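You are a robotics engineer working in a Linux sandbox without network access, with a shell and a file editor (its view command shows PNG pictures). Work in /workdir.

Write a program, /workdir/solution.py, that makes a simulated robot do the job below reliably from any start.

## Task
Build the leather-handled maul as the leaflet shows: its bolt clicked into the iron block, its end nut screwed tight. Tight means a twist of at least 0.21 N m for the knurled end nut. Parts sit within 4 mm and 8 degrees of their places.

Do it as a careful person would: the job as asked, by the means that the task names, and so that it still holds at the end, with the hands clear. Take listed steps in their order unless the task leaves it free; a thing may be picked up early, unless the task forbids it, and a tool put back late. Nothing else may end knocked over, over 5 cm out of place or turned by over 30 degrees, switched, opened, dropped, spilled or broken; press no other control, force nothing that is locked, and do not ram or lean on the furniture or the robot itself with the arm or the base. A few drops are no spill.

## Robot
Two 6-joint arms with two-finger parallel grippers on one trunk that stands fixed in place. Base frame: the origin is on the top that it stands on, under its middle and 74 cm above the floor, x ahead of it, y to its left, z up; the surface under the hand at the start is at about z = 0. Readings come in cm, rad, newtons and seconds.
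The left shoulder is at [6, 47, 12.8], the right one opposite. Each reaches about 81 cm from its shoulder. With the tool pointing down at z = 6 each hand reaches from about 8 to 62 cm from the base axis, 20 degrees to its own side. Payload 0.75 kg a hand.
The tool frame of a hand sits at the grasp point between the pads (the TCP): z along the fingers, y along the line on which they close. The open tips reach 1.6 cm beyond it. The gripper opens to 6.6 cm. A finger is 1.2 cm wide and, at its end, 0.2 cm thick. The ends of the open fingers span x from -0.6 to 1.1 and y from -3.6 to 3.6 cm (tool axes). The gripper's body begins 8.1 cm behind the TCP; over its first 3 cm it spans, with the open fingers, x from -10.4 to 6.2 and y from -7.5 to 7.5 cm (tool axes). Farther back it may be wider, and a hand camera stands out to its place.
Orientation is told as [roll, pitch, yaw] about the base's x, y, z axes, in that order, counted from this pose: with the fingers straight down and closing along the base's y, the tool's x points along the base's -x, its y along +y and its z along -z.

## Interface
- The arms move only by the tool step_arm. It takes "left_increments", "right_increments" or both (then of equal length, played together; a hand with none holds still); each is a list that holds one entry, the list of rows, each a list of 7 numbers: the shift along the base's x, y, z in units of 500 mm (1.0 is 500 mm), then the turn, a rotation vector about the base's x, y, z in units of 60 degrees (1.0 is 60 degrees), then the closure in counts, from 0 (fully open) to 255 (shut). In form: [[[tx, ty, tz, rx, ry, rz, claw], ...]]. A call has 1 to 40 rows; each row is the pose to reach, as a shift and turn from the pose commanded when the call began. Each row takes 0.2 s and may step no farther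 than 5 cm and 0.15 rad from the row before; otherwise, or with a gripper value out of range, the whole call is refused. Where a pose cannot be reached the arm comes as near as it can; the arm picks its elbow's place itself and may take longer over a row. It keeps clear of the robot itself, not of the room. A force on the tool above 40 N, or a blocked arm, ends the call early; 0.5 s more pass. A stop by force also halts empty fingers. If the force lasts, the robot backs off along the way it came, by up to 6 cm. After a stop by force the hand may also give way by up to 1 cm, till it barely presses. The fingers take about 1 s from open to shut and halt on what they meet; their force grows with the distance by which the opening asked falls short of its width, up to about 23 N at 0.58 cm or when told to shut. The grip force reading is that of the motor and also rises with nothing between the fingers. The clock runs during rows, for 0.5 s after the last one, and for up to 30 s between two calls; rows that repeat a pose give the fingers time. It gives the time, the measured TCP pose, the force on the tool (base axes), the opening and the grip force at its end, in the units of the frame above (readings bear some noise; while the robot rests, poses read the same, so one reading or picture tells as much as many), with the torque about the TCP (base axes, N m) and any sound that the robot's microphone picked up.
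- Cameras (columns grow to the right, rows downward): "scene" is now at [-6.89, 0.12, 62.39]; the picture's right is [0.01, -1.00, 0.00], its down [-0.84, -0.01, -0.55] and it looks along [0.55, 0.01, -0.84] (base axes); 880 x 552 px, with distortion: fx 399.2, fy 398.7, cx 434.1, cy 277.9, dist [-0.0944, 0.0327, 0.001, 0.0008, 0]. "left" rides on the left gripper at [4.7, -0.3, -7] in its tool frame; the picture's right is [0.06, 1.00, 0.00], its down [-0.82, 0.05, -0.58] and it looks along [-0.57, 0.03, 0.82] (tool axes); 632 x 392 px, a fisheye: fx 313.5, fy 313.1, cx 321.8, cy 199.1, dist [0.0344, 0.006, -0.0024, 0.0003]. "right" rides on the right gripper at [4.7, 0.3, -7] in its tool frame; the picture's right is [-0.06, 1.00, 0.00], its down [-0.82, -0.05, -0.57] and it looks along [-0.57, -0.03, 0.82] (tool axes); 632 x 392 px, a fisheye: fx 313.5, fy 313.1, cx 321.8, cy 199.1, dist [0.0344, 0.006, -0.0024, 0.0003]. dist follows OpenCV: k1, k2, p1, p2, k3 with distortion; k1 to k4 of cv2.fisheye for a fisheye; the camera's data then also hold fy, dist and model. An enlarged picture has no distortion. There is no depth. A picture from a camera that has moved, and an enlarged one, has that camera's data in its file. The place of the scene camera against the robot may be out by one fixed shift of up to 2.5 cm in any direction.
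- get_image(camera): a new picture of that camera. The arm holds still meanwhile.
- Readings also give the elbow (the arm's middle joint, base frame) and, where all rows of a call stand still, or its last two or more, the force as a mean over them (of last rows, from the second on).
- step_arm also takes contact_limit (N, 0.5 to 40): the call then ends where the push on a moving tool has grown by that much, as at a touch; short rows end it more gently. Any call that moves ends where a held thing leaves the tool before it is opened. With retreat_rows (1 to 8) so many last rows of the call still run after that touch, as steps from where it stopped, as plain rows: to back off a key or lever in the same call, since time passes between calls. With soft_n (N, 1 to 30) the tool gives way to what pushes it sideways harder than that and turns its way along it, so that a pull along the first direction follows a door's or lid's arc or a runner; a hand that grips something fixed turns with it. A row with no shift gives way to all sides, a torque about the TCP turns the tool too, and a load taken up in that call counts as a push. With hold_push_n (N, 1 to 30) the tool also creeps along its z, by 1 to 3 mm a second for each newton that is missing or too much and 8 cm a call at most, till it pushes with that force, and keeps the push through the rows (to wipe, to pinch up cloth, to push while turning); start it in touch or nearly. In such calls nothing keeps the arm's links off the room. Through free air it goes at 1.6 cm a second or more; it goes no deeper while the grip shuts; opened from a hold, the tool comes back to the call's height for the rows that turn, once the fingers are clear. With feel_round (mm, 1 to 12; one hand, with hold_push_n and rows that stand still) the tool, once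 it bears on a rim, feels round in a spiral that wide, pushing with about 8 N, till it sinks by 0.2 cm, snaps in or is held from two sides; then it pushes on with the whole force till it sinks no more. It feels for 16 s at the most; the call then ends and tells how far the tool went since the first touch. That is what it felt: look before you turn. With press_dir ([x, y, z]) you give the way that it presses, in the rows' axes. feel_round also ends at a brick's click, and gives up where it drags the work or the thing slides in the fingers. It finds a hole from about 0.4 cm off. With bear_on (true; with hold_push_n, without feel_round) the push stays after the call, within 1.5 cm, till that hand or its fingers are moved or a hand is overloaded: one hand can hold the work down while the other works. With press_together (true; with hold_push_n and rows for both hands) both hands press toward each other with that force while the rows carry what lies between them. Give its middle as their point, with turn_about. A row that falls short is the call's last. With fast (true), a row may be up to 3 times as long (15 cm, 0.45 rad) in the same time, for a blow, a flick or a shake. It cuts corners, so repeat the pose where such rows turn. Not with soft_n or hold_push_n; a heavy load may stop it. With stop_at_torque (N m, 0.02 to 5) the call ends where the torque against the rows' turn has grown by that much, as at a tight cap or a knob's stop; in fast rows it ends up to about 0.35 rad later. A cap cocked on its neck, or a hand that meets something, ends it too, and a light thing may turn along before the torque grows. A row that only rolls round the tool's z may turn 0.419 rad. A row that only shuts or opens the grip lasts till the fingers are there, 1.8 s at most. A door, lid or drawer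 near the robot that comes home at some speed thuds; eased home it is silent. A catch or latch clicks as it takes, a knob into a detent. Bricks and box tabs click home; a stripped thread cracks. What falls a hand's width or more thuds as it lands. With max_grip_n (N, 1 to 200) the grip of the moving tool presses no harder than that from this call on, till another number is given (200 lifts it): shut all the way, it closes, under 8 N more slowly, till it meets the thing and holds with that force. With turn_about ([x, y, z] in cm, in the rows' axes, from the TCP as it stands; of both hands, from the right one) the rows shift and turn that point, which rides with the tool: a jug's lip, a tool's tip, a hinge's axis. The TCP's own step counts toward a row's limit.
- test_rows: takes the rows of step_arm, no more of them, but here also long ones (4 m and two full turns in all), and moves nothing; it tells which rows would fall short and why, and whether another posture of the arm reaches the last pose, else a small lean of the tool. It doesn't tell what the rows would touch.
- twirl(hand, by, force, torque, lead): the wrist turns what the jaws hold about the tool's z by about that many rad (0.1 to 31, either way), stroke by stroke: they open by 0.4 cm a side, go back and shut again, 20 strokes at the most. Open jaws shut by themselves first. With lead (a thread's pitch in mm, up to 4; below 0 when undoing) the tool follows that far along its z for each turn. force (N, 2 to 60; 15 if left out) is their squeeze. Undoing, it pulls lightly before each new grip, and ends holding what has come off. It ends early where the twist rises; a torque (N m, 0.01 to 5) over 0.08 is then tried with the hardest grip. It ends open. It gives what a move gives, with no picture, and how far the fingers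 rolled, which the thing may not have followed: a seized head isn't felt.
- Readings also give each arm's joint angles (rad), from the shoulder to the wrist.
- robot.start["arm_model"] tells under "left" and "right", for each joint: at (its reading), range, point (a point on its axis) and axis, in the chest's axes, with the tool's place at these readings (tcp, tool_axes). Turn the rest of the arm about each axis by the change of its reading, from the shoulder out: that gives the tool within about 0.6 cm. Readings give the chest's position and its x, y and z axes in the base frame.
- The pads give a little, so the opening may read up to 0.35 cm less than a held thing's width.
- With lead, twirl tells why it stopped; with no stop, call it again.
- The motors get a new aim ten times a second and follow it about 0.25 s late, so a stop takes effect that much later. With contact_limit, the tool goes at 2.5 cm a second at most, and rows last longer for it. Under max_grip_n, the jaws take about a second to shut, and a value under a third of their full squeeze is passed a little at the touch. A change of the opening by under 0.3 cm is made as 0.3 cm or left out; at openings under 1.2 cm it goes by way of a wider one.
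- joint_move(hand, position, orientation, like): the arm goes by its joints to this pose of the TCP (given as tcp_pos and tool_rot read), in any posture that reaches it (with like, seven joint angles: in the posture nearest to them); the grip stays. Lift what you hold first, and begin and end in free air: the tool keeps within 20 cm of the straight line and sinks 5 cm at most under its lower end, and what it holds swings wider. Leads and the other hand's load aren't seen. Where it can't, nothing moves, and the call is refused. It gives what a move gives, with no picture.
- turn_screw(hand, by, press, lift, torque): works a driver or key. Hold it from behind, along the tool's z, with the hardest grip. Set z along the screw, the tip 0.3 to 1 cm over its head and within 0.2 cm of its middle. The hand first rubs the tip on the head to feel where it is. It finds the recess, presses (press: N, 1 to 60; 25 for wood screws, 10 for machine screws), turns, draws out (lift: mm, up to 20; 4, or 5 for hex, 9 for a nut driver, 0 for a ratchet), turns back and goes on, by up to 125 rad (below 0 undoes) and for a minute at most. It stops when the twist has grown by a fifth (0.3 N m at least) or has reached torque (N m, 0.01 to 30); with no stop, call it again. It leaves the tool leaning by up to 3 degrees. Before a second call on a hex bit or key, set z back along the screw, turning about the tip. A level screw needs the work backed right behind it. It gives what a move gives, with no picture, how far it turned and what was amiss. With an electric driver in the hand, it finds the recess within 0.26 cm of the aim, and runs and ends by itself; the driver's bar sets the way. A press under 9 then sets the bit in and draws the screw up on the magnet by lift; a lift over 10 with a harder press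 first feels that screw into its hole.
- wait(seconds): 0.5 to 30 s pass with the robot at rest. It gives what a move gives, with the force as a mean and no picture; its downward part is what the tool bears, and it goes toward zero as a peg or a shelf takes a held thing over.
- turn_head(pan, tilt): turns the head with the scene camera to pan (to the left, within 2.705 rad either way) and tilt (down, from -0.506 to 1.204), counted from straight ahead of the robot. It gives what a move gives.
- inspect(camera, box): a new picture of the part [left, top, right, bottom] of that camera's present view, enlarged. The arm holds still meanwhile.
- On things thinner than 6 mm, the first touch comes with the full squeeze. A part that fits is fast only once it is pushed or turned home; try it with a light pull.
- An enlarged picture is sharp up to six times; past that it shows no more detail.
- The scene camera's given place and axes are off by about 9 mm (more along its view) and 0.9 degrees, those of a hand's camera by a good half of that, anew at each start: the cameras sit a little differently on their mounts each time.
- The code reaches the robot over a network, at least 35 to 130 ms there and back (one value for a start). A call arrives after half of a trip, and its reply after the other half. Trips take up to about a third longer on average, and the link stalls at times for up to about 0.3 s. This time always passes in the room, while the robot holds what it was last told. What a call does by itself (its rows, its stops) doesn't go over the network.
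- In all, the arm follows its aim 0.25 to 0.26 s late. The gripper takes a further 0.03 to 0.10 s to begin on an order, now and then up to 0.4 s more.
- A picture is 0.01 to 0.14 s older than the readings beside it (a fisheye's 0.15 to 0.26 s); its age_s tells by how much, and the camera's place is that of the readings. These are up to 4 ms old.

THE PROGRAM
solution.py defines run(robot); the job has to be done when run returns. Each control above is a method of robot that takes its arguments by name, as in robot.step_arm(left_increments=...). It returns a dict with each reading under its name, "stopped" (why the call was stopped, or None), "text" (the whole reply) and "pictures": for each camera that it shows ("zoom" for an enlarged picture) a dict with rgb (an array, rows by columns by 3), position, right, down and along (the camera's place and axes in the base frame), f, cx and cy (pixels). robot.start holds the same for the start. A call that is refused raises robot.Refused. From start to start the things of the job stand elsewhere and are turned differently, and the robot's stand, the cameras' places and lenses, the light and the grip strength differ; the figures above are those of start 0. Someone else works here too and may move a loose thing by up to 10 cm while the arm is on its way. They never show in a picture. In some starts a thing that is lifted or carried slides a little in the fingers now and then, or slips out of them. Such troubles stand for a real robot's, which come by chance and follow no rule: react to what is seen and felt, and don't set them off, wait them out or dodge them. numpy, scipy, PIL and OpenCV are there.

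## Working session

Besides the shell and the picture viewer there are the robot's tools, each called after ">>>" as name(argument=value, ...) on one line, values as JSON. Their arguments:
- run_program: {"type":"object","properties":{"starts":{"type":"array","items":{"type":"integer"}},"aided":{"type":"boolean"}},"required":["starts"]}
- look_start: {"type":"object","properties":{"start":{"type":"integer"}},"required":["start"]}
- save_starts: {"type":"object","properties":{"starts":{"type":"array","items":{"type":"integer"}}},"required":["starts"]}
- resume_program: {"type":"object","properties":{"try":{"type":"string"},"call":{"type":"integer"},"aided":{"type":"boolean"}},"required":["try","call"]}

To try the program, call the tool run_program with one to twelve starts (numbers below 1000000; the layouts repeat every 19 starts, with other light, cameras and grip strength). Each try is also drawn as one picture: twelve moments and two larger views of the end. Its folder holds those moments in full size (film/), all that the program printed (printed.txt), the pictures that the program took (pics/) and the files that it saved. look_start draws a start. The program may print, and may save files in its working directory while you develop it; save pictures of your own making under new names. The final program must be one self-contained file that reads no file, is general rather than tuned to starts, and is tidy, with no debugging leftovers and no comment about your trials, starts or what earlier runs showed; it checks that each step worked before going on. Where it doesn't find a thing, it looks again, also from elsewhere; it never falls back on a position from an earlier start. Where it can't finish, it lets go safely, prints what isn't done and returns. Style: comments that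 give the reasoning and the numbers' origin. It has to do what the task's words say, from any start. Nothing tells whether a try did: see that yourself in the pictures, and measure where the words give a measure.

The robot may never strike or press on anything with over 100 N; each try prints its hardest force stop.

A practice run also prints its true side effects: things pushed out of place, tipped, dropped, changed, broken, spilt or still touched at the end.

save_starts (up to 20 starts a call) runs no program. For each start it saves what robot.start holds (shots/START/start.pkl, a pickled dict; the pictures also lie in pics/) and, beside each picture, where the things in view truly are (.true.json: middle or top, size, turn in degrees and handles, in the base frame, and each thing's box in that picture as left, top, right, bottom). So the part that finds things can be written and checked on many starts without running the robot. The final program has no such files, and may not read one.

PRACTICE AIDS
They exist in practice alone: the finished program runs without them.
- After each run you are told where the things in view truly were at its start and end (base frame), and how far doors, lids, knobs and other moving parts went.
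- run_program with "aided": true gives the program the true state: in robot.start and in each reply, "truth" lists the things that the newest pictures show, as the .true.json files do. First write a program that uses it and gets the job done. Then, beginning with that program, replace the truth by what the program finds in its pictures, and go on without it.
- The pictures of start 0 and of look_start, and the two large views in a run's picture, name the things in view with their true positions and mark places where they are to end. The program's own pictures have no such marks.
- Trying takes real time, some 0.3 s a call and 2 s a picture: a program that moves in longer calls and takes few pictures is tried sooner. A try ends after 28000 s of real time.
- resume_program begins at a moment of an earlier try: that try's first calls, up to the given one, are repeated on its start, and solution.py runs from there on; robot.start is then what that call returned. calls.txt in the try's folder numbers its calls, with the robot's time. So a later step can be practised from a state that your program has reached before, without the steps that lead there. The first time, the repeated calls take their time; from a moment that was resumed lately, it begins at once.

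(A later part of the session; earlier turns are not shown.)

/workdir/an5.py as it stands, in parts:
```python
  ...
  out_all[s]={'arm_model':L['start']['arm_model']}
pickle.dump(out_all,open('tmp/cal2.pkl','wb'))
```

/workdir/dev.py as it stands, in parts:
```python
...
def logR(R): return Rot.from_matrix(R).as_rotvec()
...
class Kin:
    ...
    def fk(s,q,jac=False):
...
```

```bash
cd /workdir; cat > an6.py <<'EOF'
from dev import *
np.set_printoptions(linewidth=200,suppress=True,precision=2)
D=pickle.load(open('tmp/cal2.pkl','rb'))
def grav(k,q):
    p,R,Jm=k.fk(q,True); ax=Jm[3:].T
    com=p+R@[-1.5,0,-11.5]; Jc=Jm[:3]+np.cross(ax,com-p).T
    return -Jc[2]
import sys
for key in[(0,'left'),(0,'right'),(7,'left'),(7,'right')]:
    k=Kin(D[key[0]],key[1]); E=[e for e in D[key] if e['sup']>.55]; print(key,len(E),len(D[key]))
    W=np.diag([1,1,1,20,20,20.])
    def fit(feat,name):
        off=np.zeros(6)
        for it in range(3):
            A=[];b=[]
            for e in E:
                p0,R0_=k.fk(e['q']); p1,R1,Jm=k.fk(e['q']+off,True); M=np.kron(np.eye(2),R1)
                A.append(W@np.c_[Jm@feat(e),M]); b.append(W@(np.r_[e['p']-e['pt']-(p1-p0),logR(e['R']@e['Rt'].T@R0_@R1.T)]+Jm@off))
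            A=np.vstack(A); b=np.concatenate(b); w=np.ones(len(b))
            for i in range(5):
                Aw=A*w[:,None]; x=np.linalg.solve(Aw.T@Aw+np.diag([.1]*(A.shape[1]-6)+[.01]*3+[3]*3),Aw.T@(b*w)); r=(b-A@x).reshape(-1,6); w=np.repeat(1/np.sqrt(1+(r**2).sum(1)/.05),6)
            off=x[:6]
        r[:,3:]*=57.3/20; print('  ',name,'res',np.median(abs(r),0)*1.48,np.degrees(x[:-6]).reshape(-1,6).round(2).tolist(),'mount',x[-6:-3],np.degrees(x[-3:])); return r
    fit(lambda e:np.eye(6),'off')
    fit(lambda e:np.c_[np.eye(6),np.diag(grav(k,e['q'])/10)],'off+g')
    fit(lambda e:np.c_[np.eye(6),np.diag(np.sign(e['qcmd']-e['qprev']))],'off+dir')
    fit(lambda e:np.c_[np.eye(6),np.diag(e['q'])],'off+scale')
EOF
python3 an6.py
```

```text
(0, 'left') 28 30
   off res [0.1  0.14 0.07 0.42 0.27 0.21] [[0.47, 0.93, -0.93, -2.84, 2.03, -0.07]] mount [-0.25 -0.01  0.16] [-0.16  0.38  0.  ]
   off+g res [0.1  0.13 0.07 0.37 0.26 0.25] [[0.5, 1.11, -1.23, -2.87, 2.15, -0.02], [0.0, -0.05, 0.06, -0.65, -0.47, 6.25]] mount [-0.12 -0.    0.21] [-0.15  0.64  0.  ]
   off+dir res [0.1  0.14 0.06 0.42 0.29 0.22] [[0.47, 0.93, -0.92, -2.84, 2.02, -0.06], [-0.0, 0.0, 0.0, 0.06, -0.01, 0.04]] mount [-0.25 -0.01  0.16] [-0.16  0.39  0.  ]
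   off+scale res [0.09 0.09 0.05 0.37 0.25 0.19] [[1.17, 1.01, -1.21, -2.91, 2.02, 0.02], [-0.68, -0.04, 0.05, -0.18, 0.05, -0.28]] mount [-0.16  0.    0.16] [-0.13  0.43 -0.  ]
(0, 'right') 30 30
   off res [0.14 0.14 0.14 0.41 0.17 0.39] [[0.13, -0.11, 0.32, 1.12, -1.27, -1.86]] mount [ 0.03  0.07 -0.06] [ 0.25 -0.2  -0.06]
   off+g res [0.15 0.14 0.08 0.41 0.2  0.4 ] [[0.13, -1.02, 0.64, 1.1, -1.27, -1.84], [0.0, 0.2, -0.09, -0.1, -0.15, -1.88]] mount [0.08 0.08 0.  ] [ 0.23 -0.09 -0.06]
   off+dir res [0.14 0.14 0.12 0.36 0.18 0.42] [[0.13, -0.17, 0.41, 1.13, -1.32, -1.85], [0.03, 0.06, -0.03, -0.0, -0.02, -0.02]] mount [ 0.01  0.07 -0.04] [ 0.26 -0.19 -0.06]
   off+scale res [0.11 0.13 0.08 0.4  0.2  0.45] [[-0.29, -0.42, 0.94, 1.13, -1.24, -1.85], [0.43, 0.44, -0.19, 0.02, -0.13, -0.01]] mount [-0.02  0.09  0.04] [ 0.25 -0.17 -0.06]
(7, 'left') 30 30
   off res [0.06 0.05 0.1  0.39 0.15 0.26] [[-0.23, -0.39, 1.02, 1.45, -1.55, 1.67]] mount [-0.14 -0.05 -0.13] [-0.24  0.11 -0.06]
   off+g res [0.06 0.06 0.09 0.39 0.16 0.24] [[-0.24, -0.69, 1.45, 1.46, -1.54, 1.66], [0.0, 0.06, -0.15, -0.33, 0.02, -1.78]] mount [-0.07 -0.05 -0.08] [-0.25  0.24 -0.06]
   off+dir res [0.06 0.06 0.07 0.41 0.14 0.24] [[-0.23, -0.4, 1.02, 1.47, -1.55, 1.65], [-0.01, 0.02, -0.01, -0.02, 0.01, -0.04]] mount [-0.14 -0.05 -0.12] [-0.25  0.1  -0.05]
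   off+scale res [0.07 0.06 0.09 0.38 0.15 0.23] [[-0.27, -0.48, 0.71, 1.49, -1.73, 1.63], [0.02, 0.4, 0.17, 0.31, 0.16, 0.07]] mount [-0.09 -0.06 -0.1 ] [-0.26  0.24 -0.05]
(7, 'right') 28 30
   off res [0.11 0.07 0.06 0.21 0.22 0.18] [[-1.81, -0.22, 0.15, 4.4, 0.74, 1.6]] mount [-0.04 -0.06 -0.12] [-0.83  0.14  0.05]
   off+g res [0.12 0.09 0.05 0.2  0.24 0.15] [[-1.84, -0.44, 0.89, 4.36, 0.7, 1.55], [0.0, 0.08, -0.22, 0.53, 0.3, -0.14]] mount [-0.12 -0.03 -0.15] [-0.87 -0.02  0.05]
   off+dir res [0.11 0.08 0.07 0.24 0.19 0.12] [[-1.84, -0.23, 0.19, 4.43, 0.72, 1.52], [0.02, 0.05, 0.01, -0.02, 0.02, 0.05]] mount [-0.06 -0.04 -0.12] [-0.83  0.13  0.05]
   off+scale res [0.11 0.09 0.06 0.22 0.26 0.14] [[-2.06, -0.21, 0.14, 4.43, 0.67, 1.51], [0.2, 0.34, 0.04, 0.0, 0.07, 0.08]] mount [-0.08 -0.03 -0.12] [-0.83  0.13  0.05]
```

```bash
cd /workdir && cat dev.py && cat shapes.py
```

```text
import numpy as np, pickle
from scipy.spatial.transform import Rotation as Rot
R0=np.diag([-1.,1,-1])
def rpy2R(r): return Rot.from_euler('xyz',r).as_matrix()@R0
def R2rpy(R): return Rot.from_matrix(R@R0).as_euler('xyz')
def rv(v): return Rot.from_rotvec(v).as_matrix()
def logR(R): return Rot.from_matrix(R).as_rotvec()
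class Dev:
    def __init__(s,robot):
        s.r=robot; s.last=robot.start; s.log=[]
        s.cmd={h:[np.array(s.last[h+'_tcp_pos']),rpy2R(s.last[h+'_tool_rot'])] for h in('left','right')}
        s.grip={'left':0,'right':0}
    def rec(s,kind,r,**kw):
        if 'left_tcp_pos' in r: s.last=r
        s.log.append(dict(kind=kind,r={k:v for k,v in r.items()},cmd={h:[c[0].copy(),c[1].copy()] for h,c in s.cmd.items()},**kw))
        return r
    def pos(s,h): return np.array(s.last[h+'_tcp_pos'])
    def R(s,h): return rpy2R(s.last[h+'_tool_rot'])
    def go(s,h,p=None,R=None,grip=None,step=3.0,hold=0,**kw):
        p0,Rc=s.cmd[h]
        p=p0 if p is None else np.array(p,float); R=Rc if R is None else R
        if grip is not None: s.grip[h]=grip
        d=p-p0; w=logR(R@Rc.T)
        n=max(1,int(np.ceil(max(np.linalg.norm(d)/step,np.linalg.norm(w)/0.12))))
        rows=[[*(d*min(i,n)/n/50),*(w*min(i,n)/n/np.radians(60)),s.grip[h]] for i in range(1,n+1+hold)]
        rows=[[float(x) for x in r] for r in rows]
        r=s.r.step_arm(**{h+'_increments':[rows]},**kw)
        s.cmd[h]=[p,R]
        if r['stopped']: print('STOP',r['stopped'])
        return s.rec('go',r,hand=h)
    def show(s,h,tag=''):
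        r=s.last
        print(tag,h,'t',r['time'],'cmd',np.round(s.cmd[h][0],2),'err',np.round(s.pos(h)-s.cmd[h][0],2),'rerr',np.round(np.degrees(logR(s.R(h)@s.cmd[h][1].T)),2),'q',r[h+'_joint angles'],'F',r[h+'_wrist_force'],'gap',r[h+'_finger_gap'])
    def img(s,c,**kw): return s.rec('img',s.r.get_image(camera=c),cam=c,state={k:v for k,v in s.last.items() if k!='pictures'},**kw)['pictures'][c]
    def zoom(s,c,box,**kw): return s.rec('zoom',s.r.inspect(camera=c,box=[int(b) for b in box]),cam=c,state={k:v for k,v in s.last.items() if k!='pictures'},**kw)['pictures']['zoom']
    def save(s): pickle.dump(dict(start=s.r.start,log=s.log),open('log.pkl','wb'))
J=[0,1,3,4,5,6]
class Kin:
    def __init__(s,start,h):
        m=start['arm_model'][h]
        s.q0=np.array(m['at'])[J]; s.ax=np.array(m['axis'])[J]; s.ax/=np.linalg.norm(s.ax,axis=1)[:,None]
        c=np.array([0,0,12.8])
        s.pt=np.array(m['point'])[J]+c; s.p0=np.array(m['tcp'])+c
        u,_,vt=np.linalg.svd(np.array(m['tool_axes']).T); s.R0=u@vt
        s.rng=np.array(m['range'])[J]
    def fk(s,q,jac=False):
        R=np.eye(3); t=np.zeros(3); A=[];P=[]
        for j in range(6):
            A.append(R@s.ax[j]); P.append(R@s.pt[j]+t)
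            Rj=rv(s.ax[j]*(q[j]-s.q0[j]))
            t=t+R@(s.pt[j]-Rj@s.pt[j]); R=R@Rj
        p=R@s.p0+t
        if jac: return p,R@s.R0,np.vstack([np.cross(A,p-np.array(P)).T,np.array(A).T])
        return p,R@s.R0
    def ik(s,p,R,q):
        q=np.array(q,float)
        for i in range(60):
            p1,R1,Jm=s.fk(q,True); e=np.r_[p-p1,logR(R@R1.T)*20]; Jm[3:]*=20
            if np.abs(e).max()<1e-4: break
            dq=np.linalg.solve(Jm.T@Jm+0.5*np.eye(6),Jm.T@e); q+=dq*min(1,0.3/np.abs(dq).max())
        return q
def pose(head,tilt): return rv([0,0,head])@rv([0,-tilt,0])@R0
SH={'left':np.array([6,47,12.8]),'right':np.array([6,-47,12.8])}
def heading(h,p): d=np.array(p)-SH[h]; return np.arctan2(d[1],d[0])
import numpy as np
def with_hole(side,hole=0.53,hc=0.06):
    h=side[-1][1]; return [(hole,hc+.01),(hole,hc),(hole+hc,0)]+side+[(hole+hc,h),(hole,h-hc),(hole,h-hc-.01)]
def tube(r,h,c,hole=0.53): return with_hole([(r-c,0),(r,c),(r,h-c),(r-c,h)],hole)
PROF={'plate':tube(2.6,.9,.1),'ring':tube(1.7,1.6,.04),'core':tube(1.55,5.4,.2),'nylon':tube(2.8,5.6,.2,1.6),
'ferrule':with_hole([(2.2,0),(2.2,.6),(1.7,1.5)]),'pommel':with_hole([(1.7,0),(2,.4),(2,1.2),(1.9,1.3)]),
'nut':[(0,0),(1.45,0),(1.45,1.6),(1.15,1.9),(0,1.9)],'iron':[(0,0),(6.2,0),(6.2,1.7),(5.9,2),(0,2)],'boss':[(0,2),(1.8,2),(1.8,3.5),(0,3.5)]}
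```

```bash
cd /workdir && cat vis.py && cat exp.py && ls . runs
```

```text
import numpy as np, cv2
from scipy.spatial.transform import Rotation as Rot
def rv(v): return Rot.from_rotvec(v).as_matrix()
def unit(v): return np.asarray(v,float)/np.linalg.norm(v,axis=-1,keepdims=True)
def ortho(M):
    u,_,vt=np.linalg.svd(M); return u@vt
class View:
    def __init__(s,pic):
        s.rgb=np.asarray(pic['rgb']); s.f=np.array([pic['f'],pic.get('fy',pic['f'])]); s.c=np.array([pic['cx'],pic['cy']])
        s.model=pic.get('model'); s.dist=np.array(pic.get('dist',[]),float)
        s.R=ortho(np.array([pic['right'],pic['down'],pic['along']]).T); s.t=np.array(pic['position'],float)
        s._img={}
    def project(s,P):
        X=(np.asarray(P,float)-s.t)@s.R
        if s.model=='fisheye':
            r=np.maximum(np.hypot(X[...,0],X[...,1]),1e-9); th=np.arctan2(r,X[...,2]); k=s.dist; t2=th*th
            xy=X[...,:2]*(th*(1+t2*(k[0]+t2*(k[1]+t2*(k[2]+t2*k[3]))))/r)[...,None]
        else:
            xy=X[...,:2]/np.maximum(X[...,2:],1e-3)
            if s.model=='radial':
                k1,k2,p1,p2,k3=s.dist; x,y=xy[...,0],xy[...,1]; r2=x*x+y*y; g=1+r2*(k1+r2*(k2+r2*k3))
                xy=np.stack([x*g+2*p1*x*y+p2*(r2+2*x*x),y*g+p1*(r2+2*y*y)+2*p2*x*y],-1)
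        return xy*s.f+s.c
    def ray(s,px):
        xy=((np.asarray(px,float)-s.c)/s.f).reshape(-1,1,2)
        if s.model=='fisheye': xy=cv2.fisheye.undistortPoints(xy,np.eye(3),s.dist)
        elif s.model=='radial': xy=cv2.undistortPoints(xy,np.eye(3),s.dist)
        d=unit(np.c_[xy.reshape(-1,2),np.ones(len(xy))])@s.R.T
        return d.reshape(np.shape(px)[:-1]+(3,))
    def smooth(s,blur):
        if blur not in s._img:
            s._img[blur]=cv2.GaussianBlur(np.log(s.rgb.astype(np.float32)+25.0),(0,0),blur)
        return s._img[blur]
    def inside(s,px,margin=3):
        H,W=s.rgb.shape[:2]
        return (px[...,0]>margin)&(px[...,0]<W-1-margin)&(px[...,1]>margin)&(px[...,1]<H-1-margin)
    def sample(s,img,px):
        px=np.asarray(px,np.float32); m=px.reshape(-1,px.shape[-2],2)
        out=cv2.remap(img,m,None,cv2.INTER_LINEAR,borderMode=cv2.BORDER_REPLICATE)
        return out.reshape(px.shape[:-1]+img.shape[2:])

def turned_outline(profile,eye,step,grooves=()):
    """Edges of a turned part seen from eye (own frame, axis z). Returns points, tangents, is-silhouette."""
    pr=np.array(profile,float); d=np.diff(pr,axis=0); nrm=unit(np.c_[d[:,1],-d[:,0]])
    rho,az=np.hypot(eye[0],eye[1]),np.arctan2(eye[1],eye[0])
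    P,T,S=[],[],[]
    lo,hi=pr[:,1].min(),pr[:,1].max()
    def circle(r,z,faces):
        n=max(16,int(2*np.pi*r/step)); a=(np.arange(n)+.5)*2*np.pi/n
        front=np.array([nr*(rho*np.cos(a)-r)+nz*(eye[2]-z)>0 for nr,nz in faces])
        ok=front.any(0); a=a[ok]+az
        P.append(np.c_[r*np.cos(a),r*np.sin(a),np.full(len(a),z)]); T.append(np.c_[-np.sin(a),np.cos(a),0*a]); S.append(~front.all(0)[ok])
    for k in range(1,len(pr)-1):
        r,z=pr[k]; faces=nrm[k-1:k+1]
        if faces[:,0].min()<-0.1 and not (eye[2]>hi if z>(lo+hi)/2 else eye[2]<lo): continue
        circle(r,z,faces)
    for z in grooves: circle(pr[:,0].max(),z,[(1,0)])
    for k in range(len(d)):
        (r,z),(nr,nz)=pr[k],nrm[k]; L=np.hypot(*d[k])
        if nr<0.3 or L<2*step: continue
        c=(r-nz*(eye[2]-z)/nr)/max(rho,1e-6)
        if abs(c)>=1: continue
        n=int(L/step); u=pr[k]+np.outer((np.arange(n)+.5)/n,d[k])
        for a in(az+np.arccos(c),az-np.arccos(c)):
            P.append(np.c_[u[:,0]*np.cos(a),u[:,0]*np.sin(a),u[:,1]]); S.append(np.ones(n,bool))
            T.append(np.tile([d[k,0]*np.cos(a)/L,d[k,0]*np.sin(a)/L,d[k,1]/L],(n,1)))
    return np.vstack(P),np.vstack(T),np.concatenate(S)

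def linearise(view,P,T):
    px=view.project(P); t=unit(view.project(P+1e-3*T)-px+1e-12); n=np.c_[t[:,1],-t[:,0]]
    G=np.stack([((view.project(P+1e-3*e)-px)*n).sum(1)/1e-3 for e in np.eye(3)],1)
    return px,t,n,G

def edge_candidates(view,px,t,n,reach,blur):
    """Offsets and strengths (0..1) of the colour edges on each normal."""
    ds=0.5*blur; m=int(np.ceil(reach/ds))+2; s=np.arange(-m,m+1)*ds
    line=px[:,None]+s[None,:,None]*n[:,None]; img=view.smooth(blur)
    v=sum(view.sample(img,line+k*blur*t[:,None]) for k in(-1.5,0,1.5))/3
    g=np.linalg.norm(v[:,2:]-v[:,:-2],axis=2)*2.5
    a,b,c=g[:,:-2],g[:,1:-1],g[:,2:]
    peak=(b>a)&(b>=c)
    off=s[2:-2]+ds*np.clip(0.5*(a-c)/np.minimum(a-2*b+c,-1e-9),-.5,.5)
    g0=0.12
    return off,peak*b*b/(b*b+g0*g0)

def em_solve(J,off,e,info,pull,sigmas,w0=None):
    x=np.zeros(J.shape[1])
    for sg in sigmas:
        r=off-(J@x)[:,None]; w=e*np.exp(-0.5*(r/sg)**2); tot=w.sum(1)
        mean=(w*off).sum(1)/(tot+1e-9); W=tot/(tot+0.25)
        if w0 is not None: W=W*w0
        k=1/(sg*sg*6)
        H=k*(J.T*W)@J+info
        x=np.linalg.solve(H,k*(J.T*W)@mean+info@pull)
    r=off-(J@x)[:,None]
    return x,H,(e*np.exp(-0.5*(r/max(sigmas[-1],1.0))**2)).max(1)

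def shift_search(view,px,n,reach,blur,scales=(1.0,)):
    img=view.smooth(blur); st=max(1.0,blur*0.8)
    gx=cv2.Sobel(img,cv2.CV_32F,1,0,scale=2.5*blur/8); gy=cv2.Sobel(img,cv2.CV_32F,0,1,scale=2.5*blur/8)
    S=np.dstack([(gx*gx).sum(2),(gx*gy).sum(2),(gy*gy).sum(2)])
    a=np.arange(-reach,reach+st,st); sh=np.stack(np.meshgrid(a,a),-1).reshape(-1,2); sh=sh[np.hypot(*sh.T)<=reach]
    c=px.mean(0); best=(-1,None,None)
    for k in scales:
        q=view.sample(S,sh[:,None]+(c+(px-c)*k)[None])
        en=q[...,0]*n[:,0]**2+2*q[...,1]*n[:,0]*n[:,1]+q[...,2]*n[:,1]**2; et=q[...,0]+q[...,2]-en
        sc=(en/(en+6*et+0.12**2)).mean(1); i=sc.argmax()
        if sc[i]>best[0]: best=(sc[i],sh[i],k)
    return best

def fit_pose(view,outline,R,t,sig_t,sig_r,search=0.0,scales=(1.0,),reaches=(8,4,2.5)):
    """outline(eye,step) -> P,T in the body frame. sig_t,sig_r: world-frame prior sigmas."""
    R=R.copy(); t=np.array(t,float); R_0,t_0=R.copy(),t.copy()
    info=np.diag(1/np.r_[np.ones(3)*sig_t,np.ones(3)*sig_r]**2)
    def model(step_px):
        eye=R.T@(view.t-t); P,T=outline(eye,step_px*np.linalg.norm(eye)/view.f[0])[:2]
        P=P@R.T+t; T=T@R.T; ok=view.inside(view.project(P))
        return P[ok],T[ok]
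    if search:
        P,T=model(7); px,tt,n,G=linearise(view,P,T); c=P.mean(0); D=np.linalg.norm(c-view.t)
        sc,sh,k=shift_search(view,px,n,search*view.f[0]/D,2.5,scales)
        t=t+view.t+view.ray(view.project(c)+sh)*D/k-c
    for reach in reaches:
        P,T=model(4); px,tt,n,G=linearise(view,P,T)
        off,e=edge_candidates(view,px,tt,n,reach,1.0 if reach<6 else 1.5)
        J=np.c_[G,np.cross(P-t,G)]
        pull=np.r_[t_0-t,Rot.from_matrix(R_0@R.T).as_rotvec()]
        x,H,sup=em_solve(J,off,e,info,pull,np.repeat([reach/2.5,reach/3.5],4))
        t=t+x[:3]; R=rv(x[3:])@R
    return R,t,sup.mean(),np.linalg.inv(H)

def draw(view,P,img=None,col=(0,255,0),k=1):
    img=cv2.resize(view.rgb,None,fx=k,fy=k,interpolation=cv2.INTER_CUBIC) if img is None else img
    for p in (view.project(P)+.5)*k-.5:
        x,y=int(round(p[0])),int(round(p[1]))
        if 0<=x<img.shape[1] and 0<=y<img.shape[0]: img[y,x]=col
    return img
def hand_points(gap):
    pts=[]
    for s in(0,1.2,2.5,4,5.5):
        for x in(-.09-.362*s,.89+.204*s):
            for y in(gap/2+.1*s,gap/2+.2+.42*s):
                pts+=[(x,y,1.575-s,0),(x,-y,1.575-s,0)]
    pts+=[(x,y,z,0.3) for x in(-2.5,2.5) for y in np.linspace(-7.5,7.5,7) for z in(-7,-10)]
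    pts+=[(4.95,0,-8.3,1.35),(-9.2,0,-10.6,3.3),(-4.5,0,-10,2),(0,0,-13,3.2),(0,0,-17,3.2),(0,0,-20,3.8)]
    return np.array(pts)
def run(robot):
    d=Dev(robot); rng=np.random.default_rng(1)
    T=robot.start['truth']; T=T['things'] if isinstance(T,dict) else T
    obs=np.array([[*t['centre'][:2],t['size'][1]/2,t['foot_top_z'][1]] for t in T if 'tray' not in t['name'] and 'leaf' not in t['name']]+[[0,0,5,70],[6,47,8,15],[6,-47,8,15]])
    blk=[np.array(t['centre']) for t in T if 'iron' in t['name']][0]
    HP=hand_points(6.6)
    for h,sg in(('left',1),('right',-1)):
        d.go(h,d.cmd[h][0]*[1,1,0]+[0,0,27],R0); d.go(h,[24,26*sg,30],R0)
    for h,sg in(('left',1),('right',-1)):
        k=Kin(robot.start,h)
        def par2pose(u):
            az,r,z,dh,tl=u; return SH[h]*[1,1,0]+[r*np.cos(az),r*np.sin(az),z],pose(az+dh,tl)
        def clear(p,R):
            P=HP[:,:3]@R.T+p
            dd=np.hypot(np.maximum(np.hypot(P[:,None,0]-obs[:,0],P[:,None,1]-obs[:,1])-obs[:,2],0),np.maximum(P[:,None,2]-obs[:,3],0)).min(1)
            return min((dd-HP[:,3]).min(),(P[:,2]-HP[:,3]).min()-1,(blk[0]+8+.3*P[:,2]-P[:,0]-HP[:,3]).min())
        azb=heading(h,blk); rb=np.linalg.norm((blk-SH[h])[:2])
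        u=np.array([azb,rb-12,27,0,.8]); p,R=par2pose(u)
        q=k.ik(p,R,[1,0,1.6,0,.8,0])
        r=robot.joint_move(hand=h,position=[float(x) for x in p],orientation=[float(x) for x in R2rpy(R)],like=[float(x) for x in np.insert(q,2,0)]); d.cmd[h]=[p,R]; d.rec('go',r,hand=h)
        n=0
        while n<30:
            z=rng.choice([rng.uniform(6,14),rng.uniform(14,26)])
            v=np.array([azb+sg*rng.uniform(-.15,.5),rb-rng.uniform(3,26),z,rng.uniform(-.9,.9),rng.uniform(.3,.95)])
            p,R=par2pose(v)
            # things in view
            C=(np.c_[obs[:-3,:2],obs[:-3,3]*0+1]-p)@R-[4.7,0,-7]; ok=(C[:,2]>3)&(-C[:,0]/C[:,2]>0.08)&(-C[:,0]/C[:,2]<.42)&(abs(C[:,1]/C[:,2])<.8)&(C[:,2]<40)
            if ok.sum()<4 and not (ok[0] and C[0,2]<28): continue
            path=[];qq=q; good=True
            for t in np.linspace(0,1,25)[1:]:
                p,R=par2pose(u+(v-u)*t); q2=k.ik(p,R,qq)
                if clear(p,R)<2.5 or abs(q2-qq).max()>.2 or q2[4]<.25 or q2[2]<.5 or q2[2]>2.85 or abs(q2[3])>2.2: good=False;break
                path.append((p,R)); qq=q2
            if not good: continue
            p0,Rc=d.cmd[h]
            rows=[[float(x) for x in(*((p-p0)/50),*(logR(R@Rc.T)/np.radians(60)),0)] for p,R in path+[path[-1]]*4]
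            r=robot.step_arm(**{h+'_increments':[rows]}); d.cmd[h]=list(path[-1]); d.rec('go',r,hand=h,qprev=q,qcmd=qq)
            if r['stopped']: print(r['stopped'])
            d.img(h,tag='cal'); u=v;q=qq;n+=1
        p,R=d.cmd[h]; d.go(h,[p[0],p[1],29]); d.go(h,[26,26*sg,32],pose(-sg*.8,.5))
    d.save()
.:
an1.py
an2.py
an3.py
an4.py
an5.py
an6.py
dev.py
exp.py
pics
runs
shapes.py
shots
solution.py
start0
tmp
tools.py
vis.py

runs:
002_start1
003_start0
004_start0
005_start0
006_start0
007_start0
007_start7
```

View /workdir/start0/pics/000_scene.png

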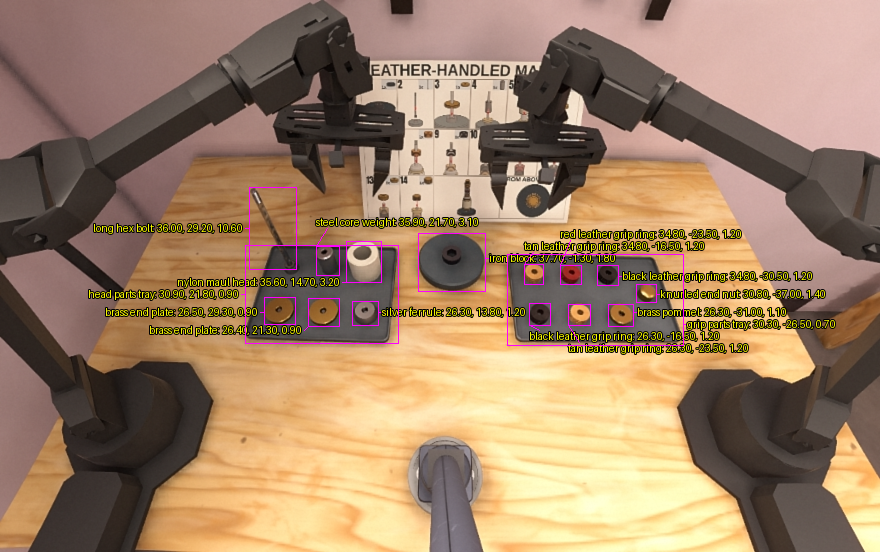

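```bash
cd /workdir && cat an3.py && cat an6.py
```

```text
from dev import *; from vis import *; import tools,json
from PIL import Image
from scipy.optimize import least_squares
np.set_printoptions(linewidth=200,suppress=True,precision=3)
def nominal(h):
    Rs=[];ts=[]
    for s in range(19):
        d=pickle.load(open(f'shots/{s}/start.pkl','rb')); v=View(d['pictures'][h]); R=rpy2R(d[h+'_tool_rot'])
        Rs.append(R.T@v.R); ts.append(R.T@(v.t-d[h+'_tcp_pos']))
    return ortho(np.mean(Rs,0)),np.mean(ts,0)
NOM={h:nominal(h) for h in('left','right')}; print(NOM)
items=[]
for s in range(19):
    d=pickle.load(open(f'shots/{s}/start.pkl','rb'))
    for h in NOM: items.append((View(d['pictures'][h]),6.6,(s,h)))
L=pickle.load(open('runs/006_start0/log.pkl','rb'))
for e in L['log']:
    if e.get('tag')=='finger' and e['state']['left_finger_gap']>1: items.append((View(e['r']['pictures']['left']),e['state']['left_finger_gap'],(0,'left')))
# params: y0,toe,x1,a1,x2,a2,thick,beta,ztip
par=np.array([0.0,0.08,-0.05,0.40,0.75,0.21,0.2,0.36,1.6]); par0=par.copy(); psig=np.array([.1,.02,.3,.05,.3,.05,.05,.05,.3])
def outline(par,gap):
    y0,toe,x1,a1,x2,a2,th,be,zt=par; P=[];T=[]
    for sg in(1,-1):
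        y=gap/2+y0
        for a,b,n in(((x1,y,zt),(x1-a1*4.5,y+toe*4.5,zt-4.5),40),((x1,y,zt),(x2,y,zt),12),((x2,y+th,zt),(x2+a2*4,y+th+be*4,zt-4),36)):
            a=np.array(a)*[1,sg,1]; b=np.array(b)*[1,sg,1]; u=(np.arange(n)+1)/(n+1)
            P.append(a+np.outer(u,b-a)); T.append(np.tile(unit(b-a),(n,1)))
    return np.vstack(P),np.vstack(T)
poses={}
for v,g,key in items:
    v.R,v.t=NOM[key[1]]
    if key not in poses: poses[key]=(np.eye(3),np.zeros(3))
for it in range(8):
    H=np.diag(1/psig**2); b=(par0-par)/psig**2; sups=[]
    blocks={}
    for v,g,key in items:
        if g>6.5 and (key not in blocks):
            R,t,sup,C=fit_pose(v,lambda e,s:outline(par,g),np.eye(3),np.zeros(3),0.3,0.006,search=0.7,scales=(.94,.97,1,1.03,1.06),reaches=(10,6,4,2.5)); poses[key]=(R,t); sups.append(sup)
        R,t=poses[key]
        P,T=outline(par,g); px,tt,n,G=linearise(v,P@R.T+t,T@R.T)
        reach=[10,8,6,4,3,2.5,2.5,2.5][it]
        off,e=edge_candidates(v,px,tt,n,reach,1.0); w=e*np.exp(-.5*(off/(reach/2.5))**2); tot=w.sum(1); m=(w*off).sum(1)/(tot+1e-9); W=tot/(tot+.25)*v.inside(px)
        Jp=np.array([((outline(par+1e-5*np.eye(9)[k],g)[0]-P)@R.T*G).sum(1)/1e-5 for k in range(9)]).T
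        Jc=np.c_[G,np.cross(P@R.T,G)]; A=np.c_[Jp,Jc]
        B=blocks.setdefault(key,[np.zeros((15,15)),np.zeros(15)]); B[0]+=(A.T*W)@A/2; B[1]+=(A.T*W)@m/2
    for key,(A,bb) in blocks.items():
        R,t=poses[key]; I=np.diag(1/np.array([.3]*3+[.006]*3)**2)
        Acc=A[9:,9:]+I; bc=bb[9:]+I@np.r_[-t,-logR(R)]
        H+=A[:9,:9]-A[:9,9:]@np.linalg.solve(Acc,A[9:,:9]); b+=bb[:9]-A[:9,9:]@np.linalg.solve(Acc,bc)
    par=par+np.linalg.solve(H,b); print(par,np.mean(sups),np.min(sups))
print(np.sqrt(np.diag(np.linalg.inv(H))))
X=np.array([np.r_[-R.T@t+ (R.T-np.eye(3))@NOM[k[1]][1],np.degrees(logR(R))] for k,(R,t) in poses.items()]); print(X.mean(0),X.std(0),X[:2])
pickle.dump((NOM,poses,par),open('tmp/mount.pkl','wb'))
ims=[]
for v,g,key in (items[0],items[9],items[-3],items[-2]):
    R,t=poses[key]; ims.append(Image.fromarray(draw(v,outline(par,g)[0]@R.T+t)))
tools.montage(ims,'tmp/a.png',2,1)
from dev import *
np.set_printoptions(linewidth=200,suppress=True,precision=2)
D=pickle.load(open('tmp/cal2.pkl','rb'))
def grav(k,q):
    p,R,Jm=k.fk(q,True); ax=Jm[3:].T
    com=p+R@[-1.5,0,-11.5]; Jc=Jm[:3]+np.cross(ax,com-p).T
    return -Jc[2]
import sys
for key in[(0,'left'),(0,'right'),(7,'left'),(7,'right')]:
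    k=Kin(D[key[0]],key[1]); E=[e for e in D[key] if e['sup']>.55]; print(key,len(E),len(D[key]))
    W=np.diag([1,1,1,20,20,20.])
    def fit(feat,name):
        off=np.zeros(6)
        for it in range(3):
            A=[];b=[]
            for e in E:
                p0,R0_=k.fk(e['q']); p1,R1,Jm=k.fk(e['q']+off,True); M=np.kron(np.eye(2),R1)
                A.append(W@np.c_[Jm@feat(e),M]); b.append(W@(np.r_[e['p']-e['pt']-(p1-p0),logR(e['R']@e['Rt'].T@R0_@R1.T)]+Jm@off))
            A=np.vstack(A); b=np.concatenate(b); w=np.ones(len(b))
            for i in range(5):
                Aw=A*w[:,None]; x=np.linalg.solve(Aw.T@Aw+np.diag([.1]*(A.shape[1]-6)+[.01]*3+[3]*3),Aw.T@(b*w)); r=(b-A@x).reshape(-1,6); w=np.repeat(1/np.sqrt(1+(r**2).sum(1)/.05),6)
            off=x[:6]
        r[:,3:]*=57.3/20; print('  ',name,'res',np.median(abs(r),0)*1.48,np.degrees(x[:-6]).reshape(-1,6).round(2).tolist(),'mount',x[-6:-3],np.degrees(x[-3:])); return r
    fit(lambda e:np.eye(6),'off')
    fit(lambda e:np.c_[np.eye(6),np.diag(grav(k,e['q'])/10)],'off+g')
    fit(lambda e:np.c_[np.eye(6),np.diag(np.sign(e['qcmd']-e['qprev']))],'off+dir')
    fit(lambda e:np.c_[np.eye(6),np.diag(e['q'])],'off+scale')
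```

```bash
cd /workdir && python3 -c "
import pickle,json,numpy as np
s=pickle.load(open('shots/0/start.pkl','rb'))
print(s.keys())
print(s['arm_model']['left'])
print(s['arm_model']['right'])
print(open('shots/0/pics/000_scene.true.json').read()[:1500])
for i in range(19):
    T=json.load(open(f'shots/{i}/pics/000_scene.true.json')); T=T['things'] if isinstance(T,dict) else T
    print(i,' '.join(t['name'].split()[-2][:3]+t['name'].split()[-1][:3]+':%.0f,%.0f'%tuple(t['centre'][:2]) for t in T if 'tray' not in t['name']))
"; tail -5 runs/007_start0/calls.txt
```

```text
dict_keys(['stopped', 'text', 'time', 'left_tcp_pos', 'left_tool_rot', 'left_wrist_force', 'left_ft_torque', 'left_finger_gap', 'left_finger_force', 'left_joint angles', 'left_elbow', 'right_tcp_pos', 'right_tool_rot', 'right_wrist_force', 'right_ft_torque', 'right_finger_gap', 'right_finger_force', 'right_joint angles', 'right_elbow', 'chest position', 'chest axes', 'head pan, tilt', 'pictures', 'arm_model'])
{'at': [0.90286, 0.27157, 0.0, 1.13865, -0.00035, 1.7469, 0.89745], 'range': [[-3.05433, 3.05433], [-1.81514, 1.22173], [0.0, 0.0], [0.03491, 3.10669], [-3.05433, 3.05433], [-1.8326, 2.19911], [-3.05433, 3.05433]], 'point': [[6.0, 47.0, -4.8], [6.0, 47.0, 0.0], [6.0, 47.0, 0.0], [14.54, 36.18, 27.31], [26.77, 20.68, 30.5], [32.88, 12.93, 32.1], [32.78, 13.06, 21.63]], 'axis': [[0.0, 0.0, -1.0], [0.7851, 0.6194, 0.0], [0.0, 0.0, 0.0], [0.7851, 0.6194, 0.0], [-0.6114, 0.775, -0.1598], [0.785, 0.6194, 0.0003], [0.0094, -0.0123, 0.9999]], 'slides': [False, False, False, False, False, False, False], 'tcp': [32.7, 13.18, 12.13], 'tool_axes': [[-1.0, 0.0044, 0.0086], [0.0045, 0.9999, 0.0123], [-0.0086, 0.0123, -0.9999]]}
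{'at': [0.91508, 0.33022, 0.0, 1.12731, 0.0014, 1.701, 0.91071], 'range': [[-3.05433, 3.05433], [-1.81514, 1.22173], [0.0, 0.0], [0.03491, 3.10669], [-3.05433, 3.05433], [-1.8326, 2.19911], [-3.05433, 3.05433]], 'point': [[6.0, -47.0, -4.8], [6.0, -47.0, 0.0], [6.0, -47.0, 0.0], [15.37, -34.82, 26.45], [27.48, -19.07, 28.71], [33.54, -11.2, 29.84], [33.42, -11.33, 19.37]], 'axis': [[0.0, 0.0, 1.0], [-0.7926, 0.6097, 0.0], [0.0, 0.0, 0.0], [-0.7926, 0.6097, 0.0], [0.6058, 0.7876, 0.1129], [-0.7927, 0.6096, 0.0014], [-0.0116, -0.0127, -0.9999]], 'slides': [False, False, False, False, False, False, False], 'tcp': [33.32, -11.45, 9.87], 'tool_axes': [[-0.9999, -0.0036, 0.0108], [-0.0038, 0.9999, -0.0127], [-0.0108, -0.0127, -0.9999]]}
{"time_s": 0.0, "things": [{"name": "iron block", "centre": [37.7, -1.3, 1.8], "size": [12.4, 12.4, 3.5], "yaw": 153.0, "tilt": 0, "foot_top_z": [0.0, 3.5], "box": [418, 233, 485, 291]}, {"name": "nylon maul head", "centre": [35.6, 14.7, 3.2], "size": [5.6, 5.6, 5.6], "yaw": -91.0, "tilt": 0, "foot_top_z": [0.4, 6.0], "box": [346, 241, 381, 282]}, {"name": "brass end plate", "centre": [26.5, 29.3, 0.9], "size": [5.2, 5.2, 0.9], "yaw": -91.0, "tilt": 0, "foot_top_z": [0.4, 1.3], "box": [264, 297, 295, 324]}, {"name": "brass end plate", "centre": [26.4, 21.3, 0.9], "size": [5.2, 5.2, 0.9], "yaw": -91.0, "tilt": 0, "foot_top_z": [0.4, 1.3], "box": [308, 298, 339, 326]}, {"name": "silver ferrule", "centre": [26.3, 13.8, 1.2], "size": [4.4, 4.4, 1.5], "yaw": -91.0, "tilt": 0, "foot_top_z": [0.4, 1.9], "box": [352, 301, 378, 325]}, {"name": "steel core weight", "centre": [35.9, 21.7, 3.1], "size": [3.1, 3.1, 5.4], "yaw": -91.0, "tilt": 0, "foot_top_z": [0.4, 5.8], "box": [316, 246, 339, 275]}, {"name": "tan leather grip ring", "centre": [34.8, -16.5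, 1.2], "size": [3.4, 3.4, 1.6], "yaw": -90.0, "tilt": 0, "foot_top_z": [0.4, 2.0], "box": [524, 264, 543, 284]}, {"name": "black leather grip ring", "centre": [26.3, -16.5, 1.2], "size": [3.4, 3.4, 1.6], "yaw": -90.0, "tilt": 0, "foot_top_z": [0.4, 2.0], "box": [529, 303, 550, 325]}, {"name": "black leather grip ring", "centre": [34.8, -30.5, 1.2], "size": [3.4, 3.4, 1.6], "yaw": -90.0, "tilt": 0, "foot_top_z": [0.4, 2.0], "box": [597, 
0 iroblo:38,-1 mauhea:36,15 endpla:26,29 endpla:26,21 silfer:26,14 corwei:36,22 gririn:35,-16 gririn:26,-16 gririn:35,-30 gririn:35,-24 gririn:26,-24 brapom:26,-31 hexbol:36,29 endnut:31,-37
1 iroblo:39,-7 mauhea:35,11 endpla:26,26 endpla:26,18 silfer:26,10 corwei:35,18 gririn:34,-22 gririn:25,-22 gririn:34,-36 gririn:34,-28 gririn:25,-29 brapom:10,-32 hexbol:35,26 endnut:30,-42
126 391.9 s get_image
127 398.2 s step_arm
128 398.4 s get_image
129 400.2 s step_arm
130 402.4 s step_armTraceback (most recent call last):
  File "<string>", line 10, in <module>
    print(i,' '.join(t['name'].split()[-2][:3]+t['name'].split()[-1][:3]+':%.0f,%.0f'%tuple(t['centre'][:2]) for t in T if 'tray' not in t['name']))
            ~~~~~~~~^^^^^^^^^^^^^^^^^^^^^^^^^^^^^^^^^^^^^^^^^^^^^^^^^^^^^^^^^^^^^^^^^^^^^^^^^^^^^^^^^^^^^^^^^^^^^^^^^^^^^^^^^^^^^^^^^^^^^^^^^^^^^^^
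  File "<string>", line 10, in <genexpr>
    print(i,' '.join(t['name'].split()[-2][:3]+t['name'].split()[-1][:3]+':%.0f,%.0f'%tuple(t['centre'][:2]) for t in T if 'tray' not in t['name']))
                     ~~~~~~~~~~~~~~~~~^^^^
IndexError: list index out of range
```

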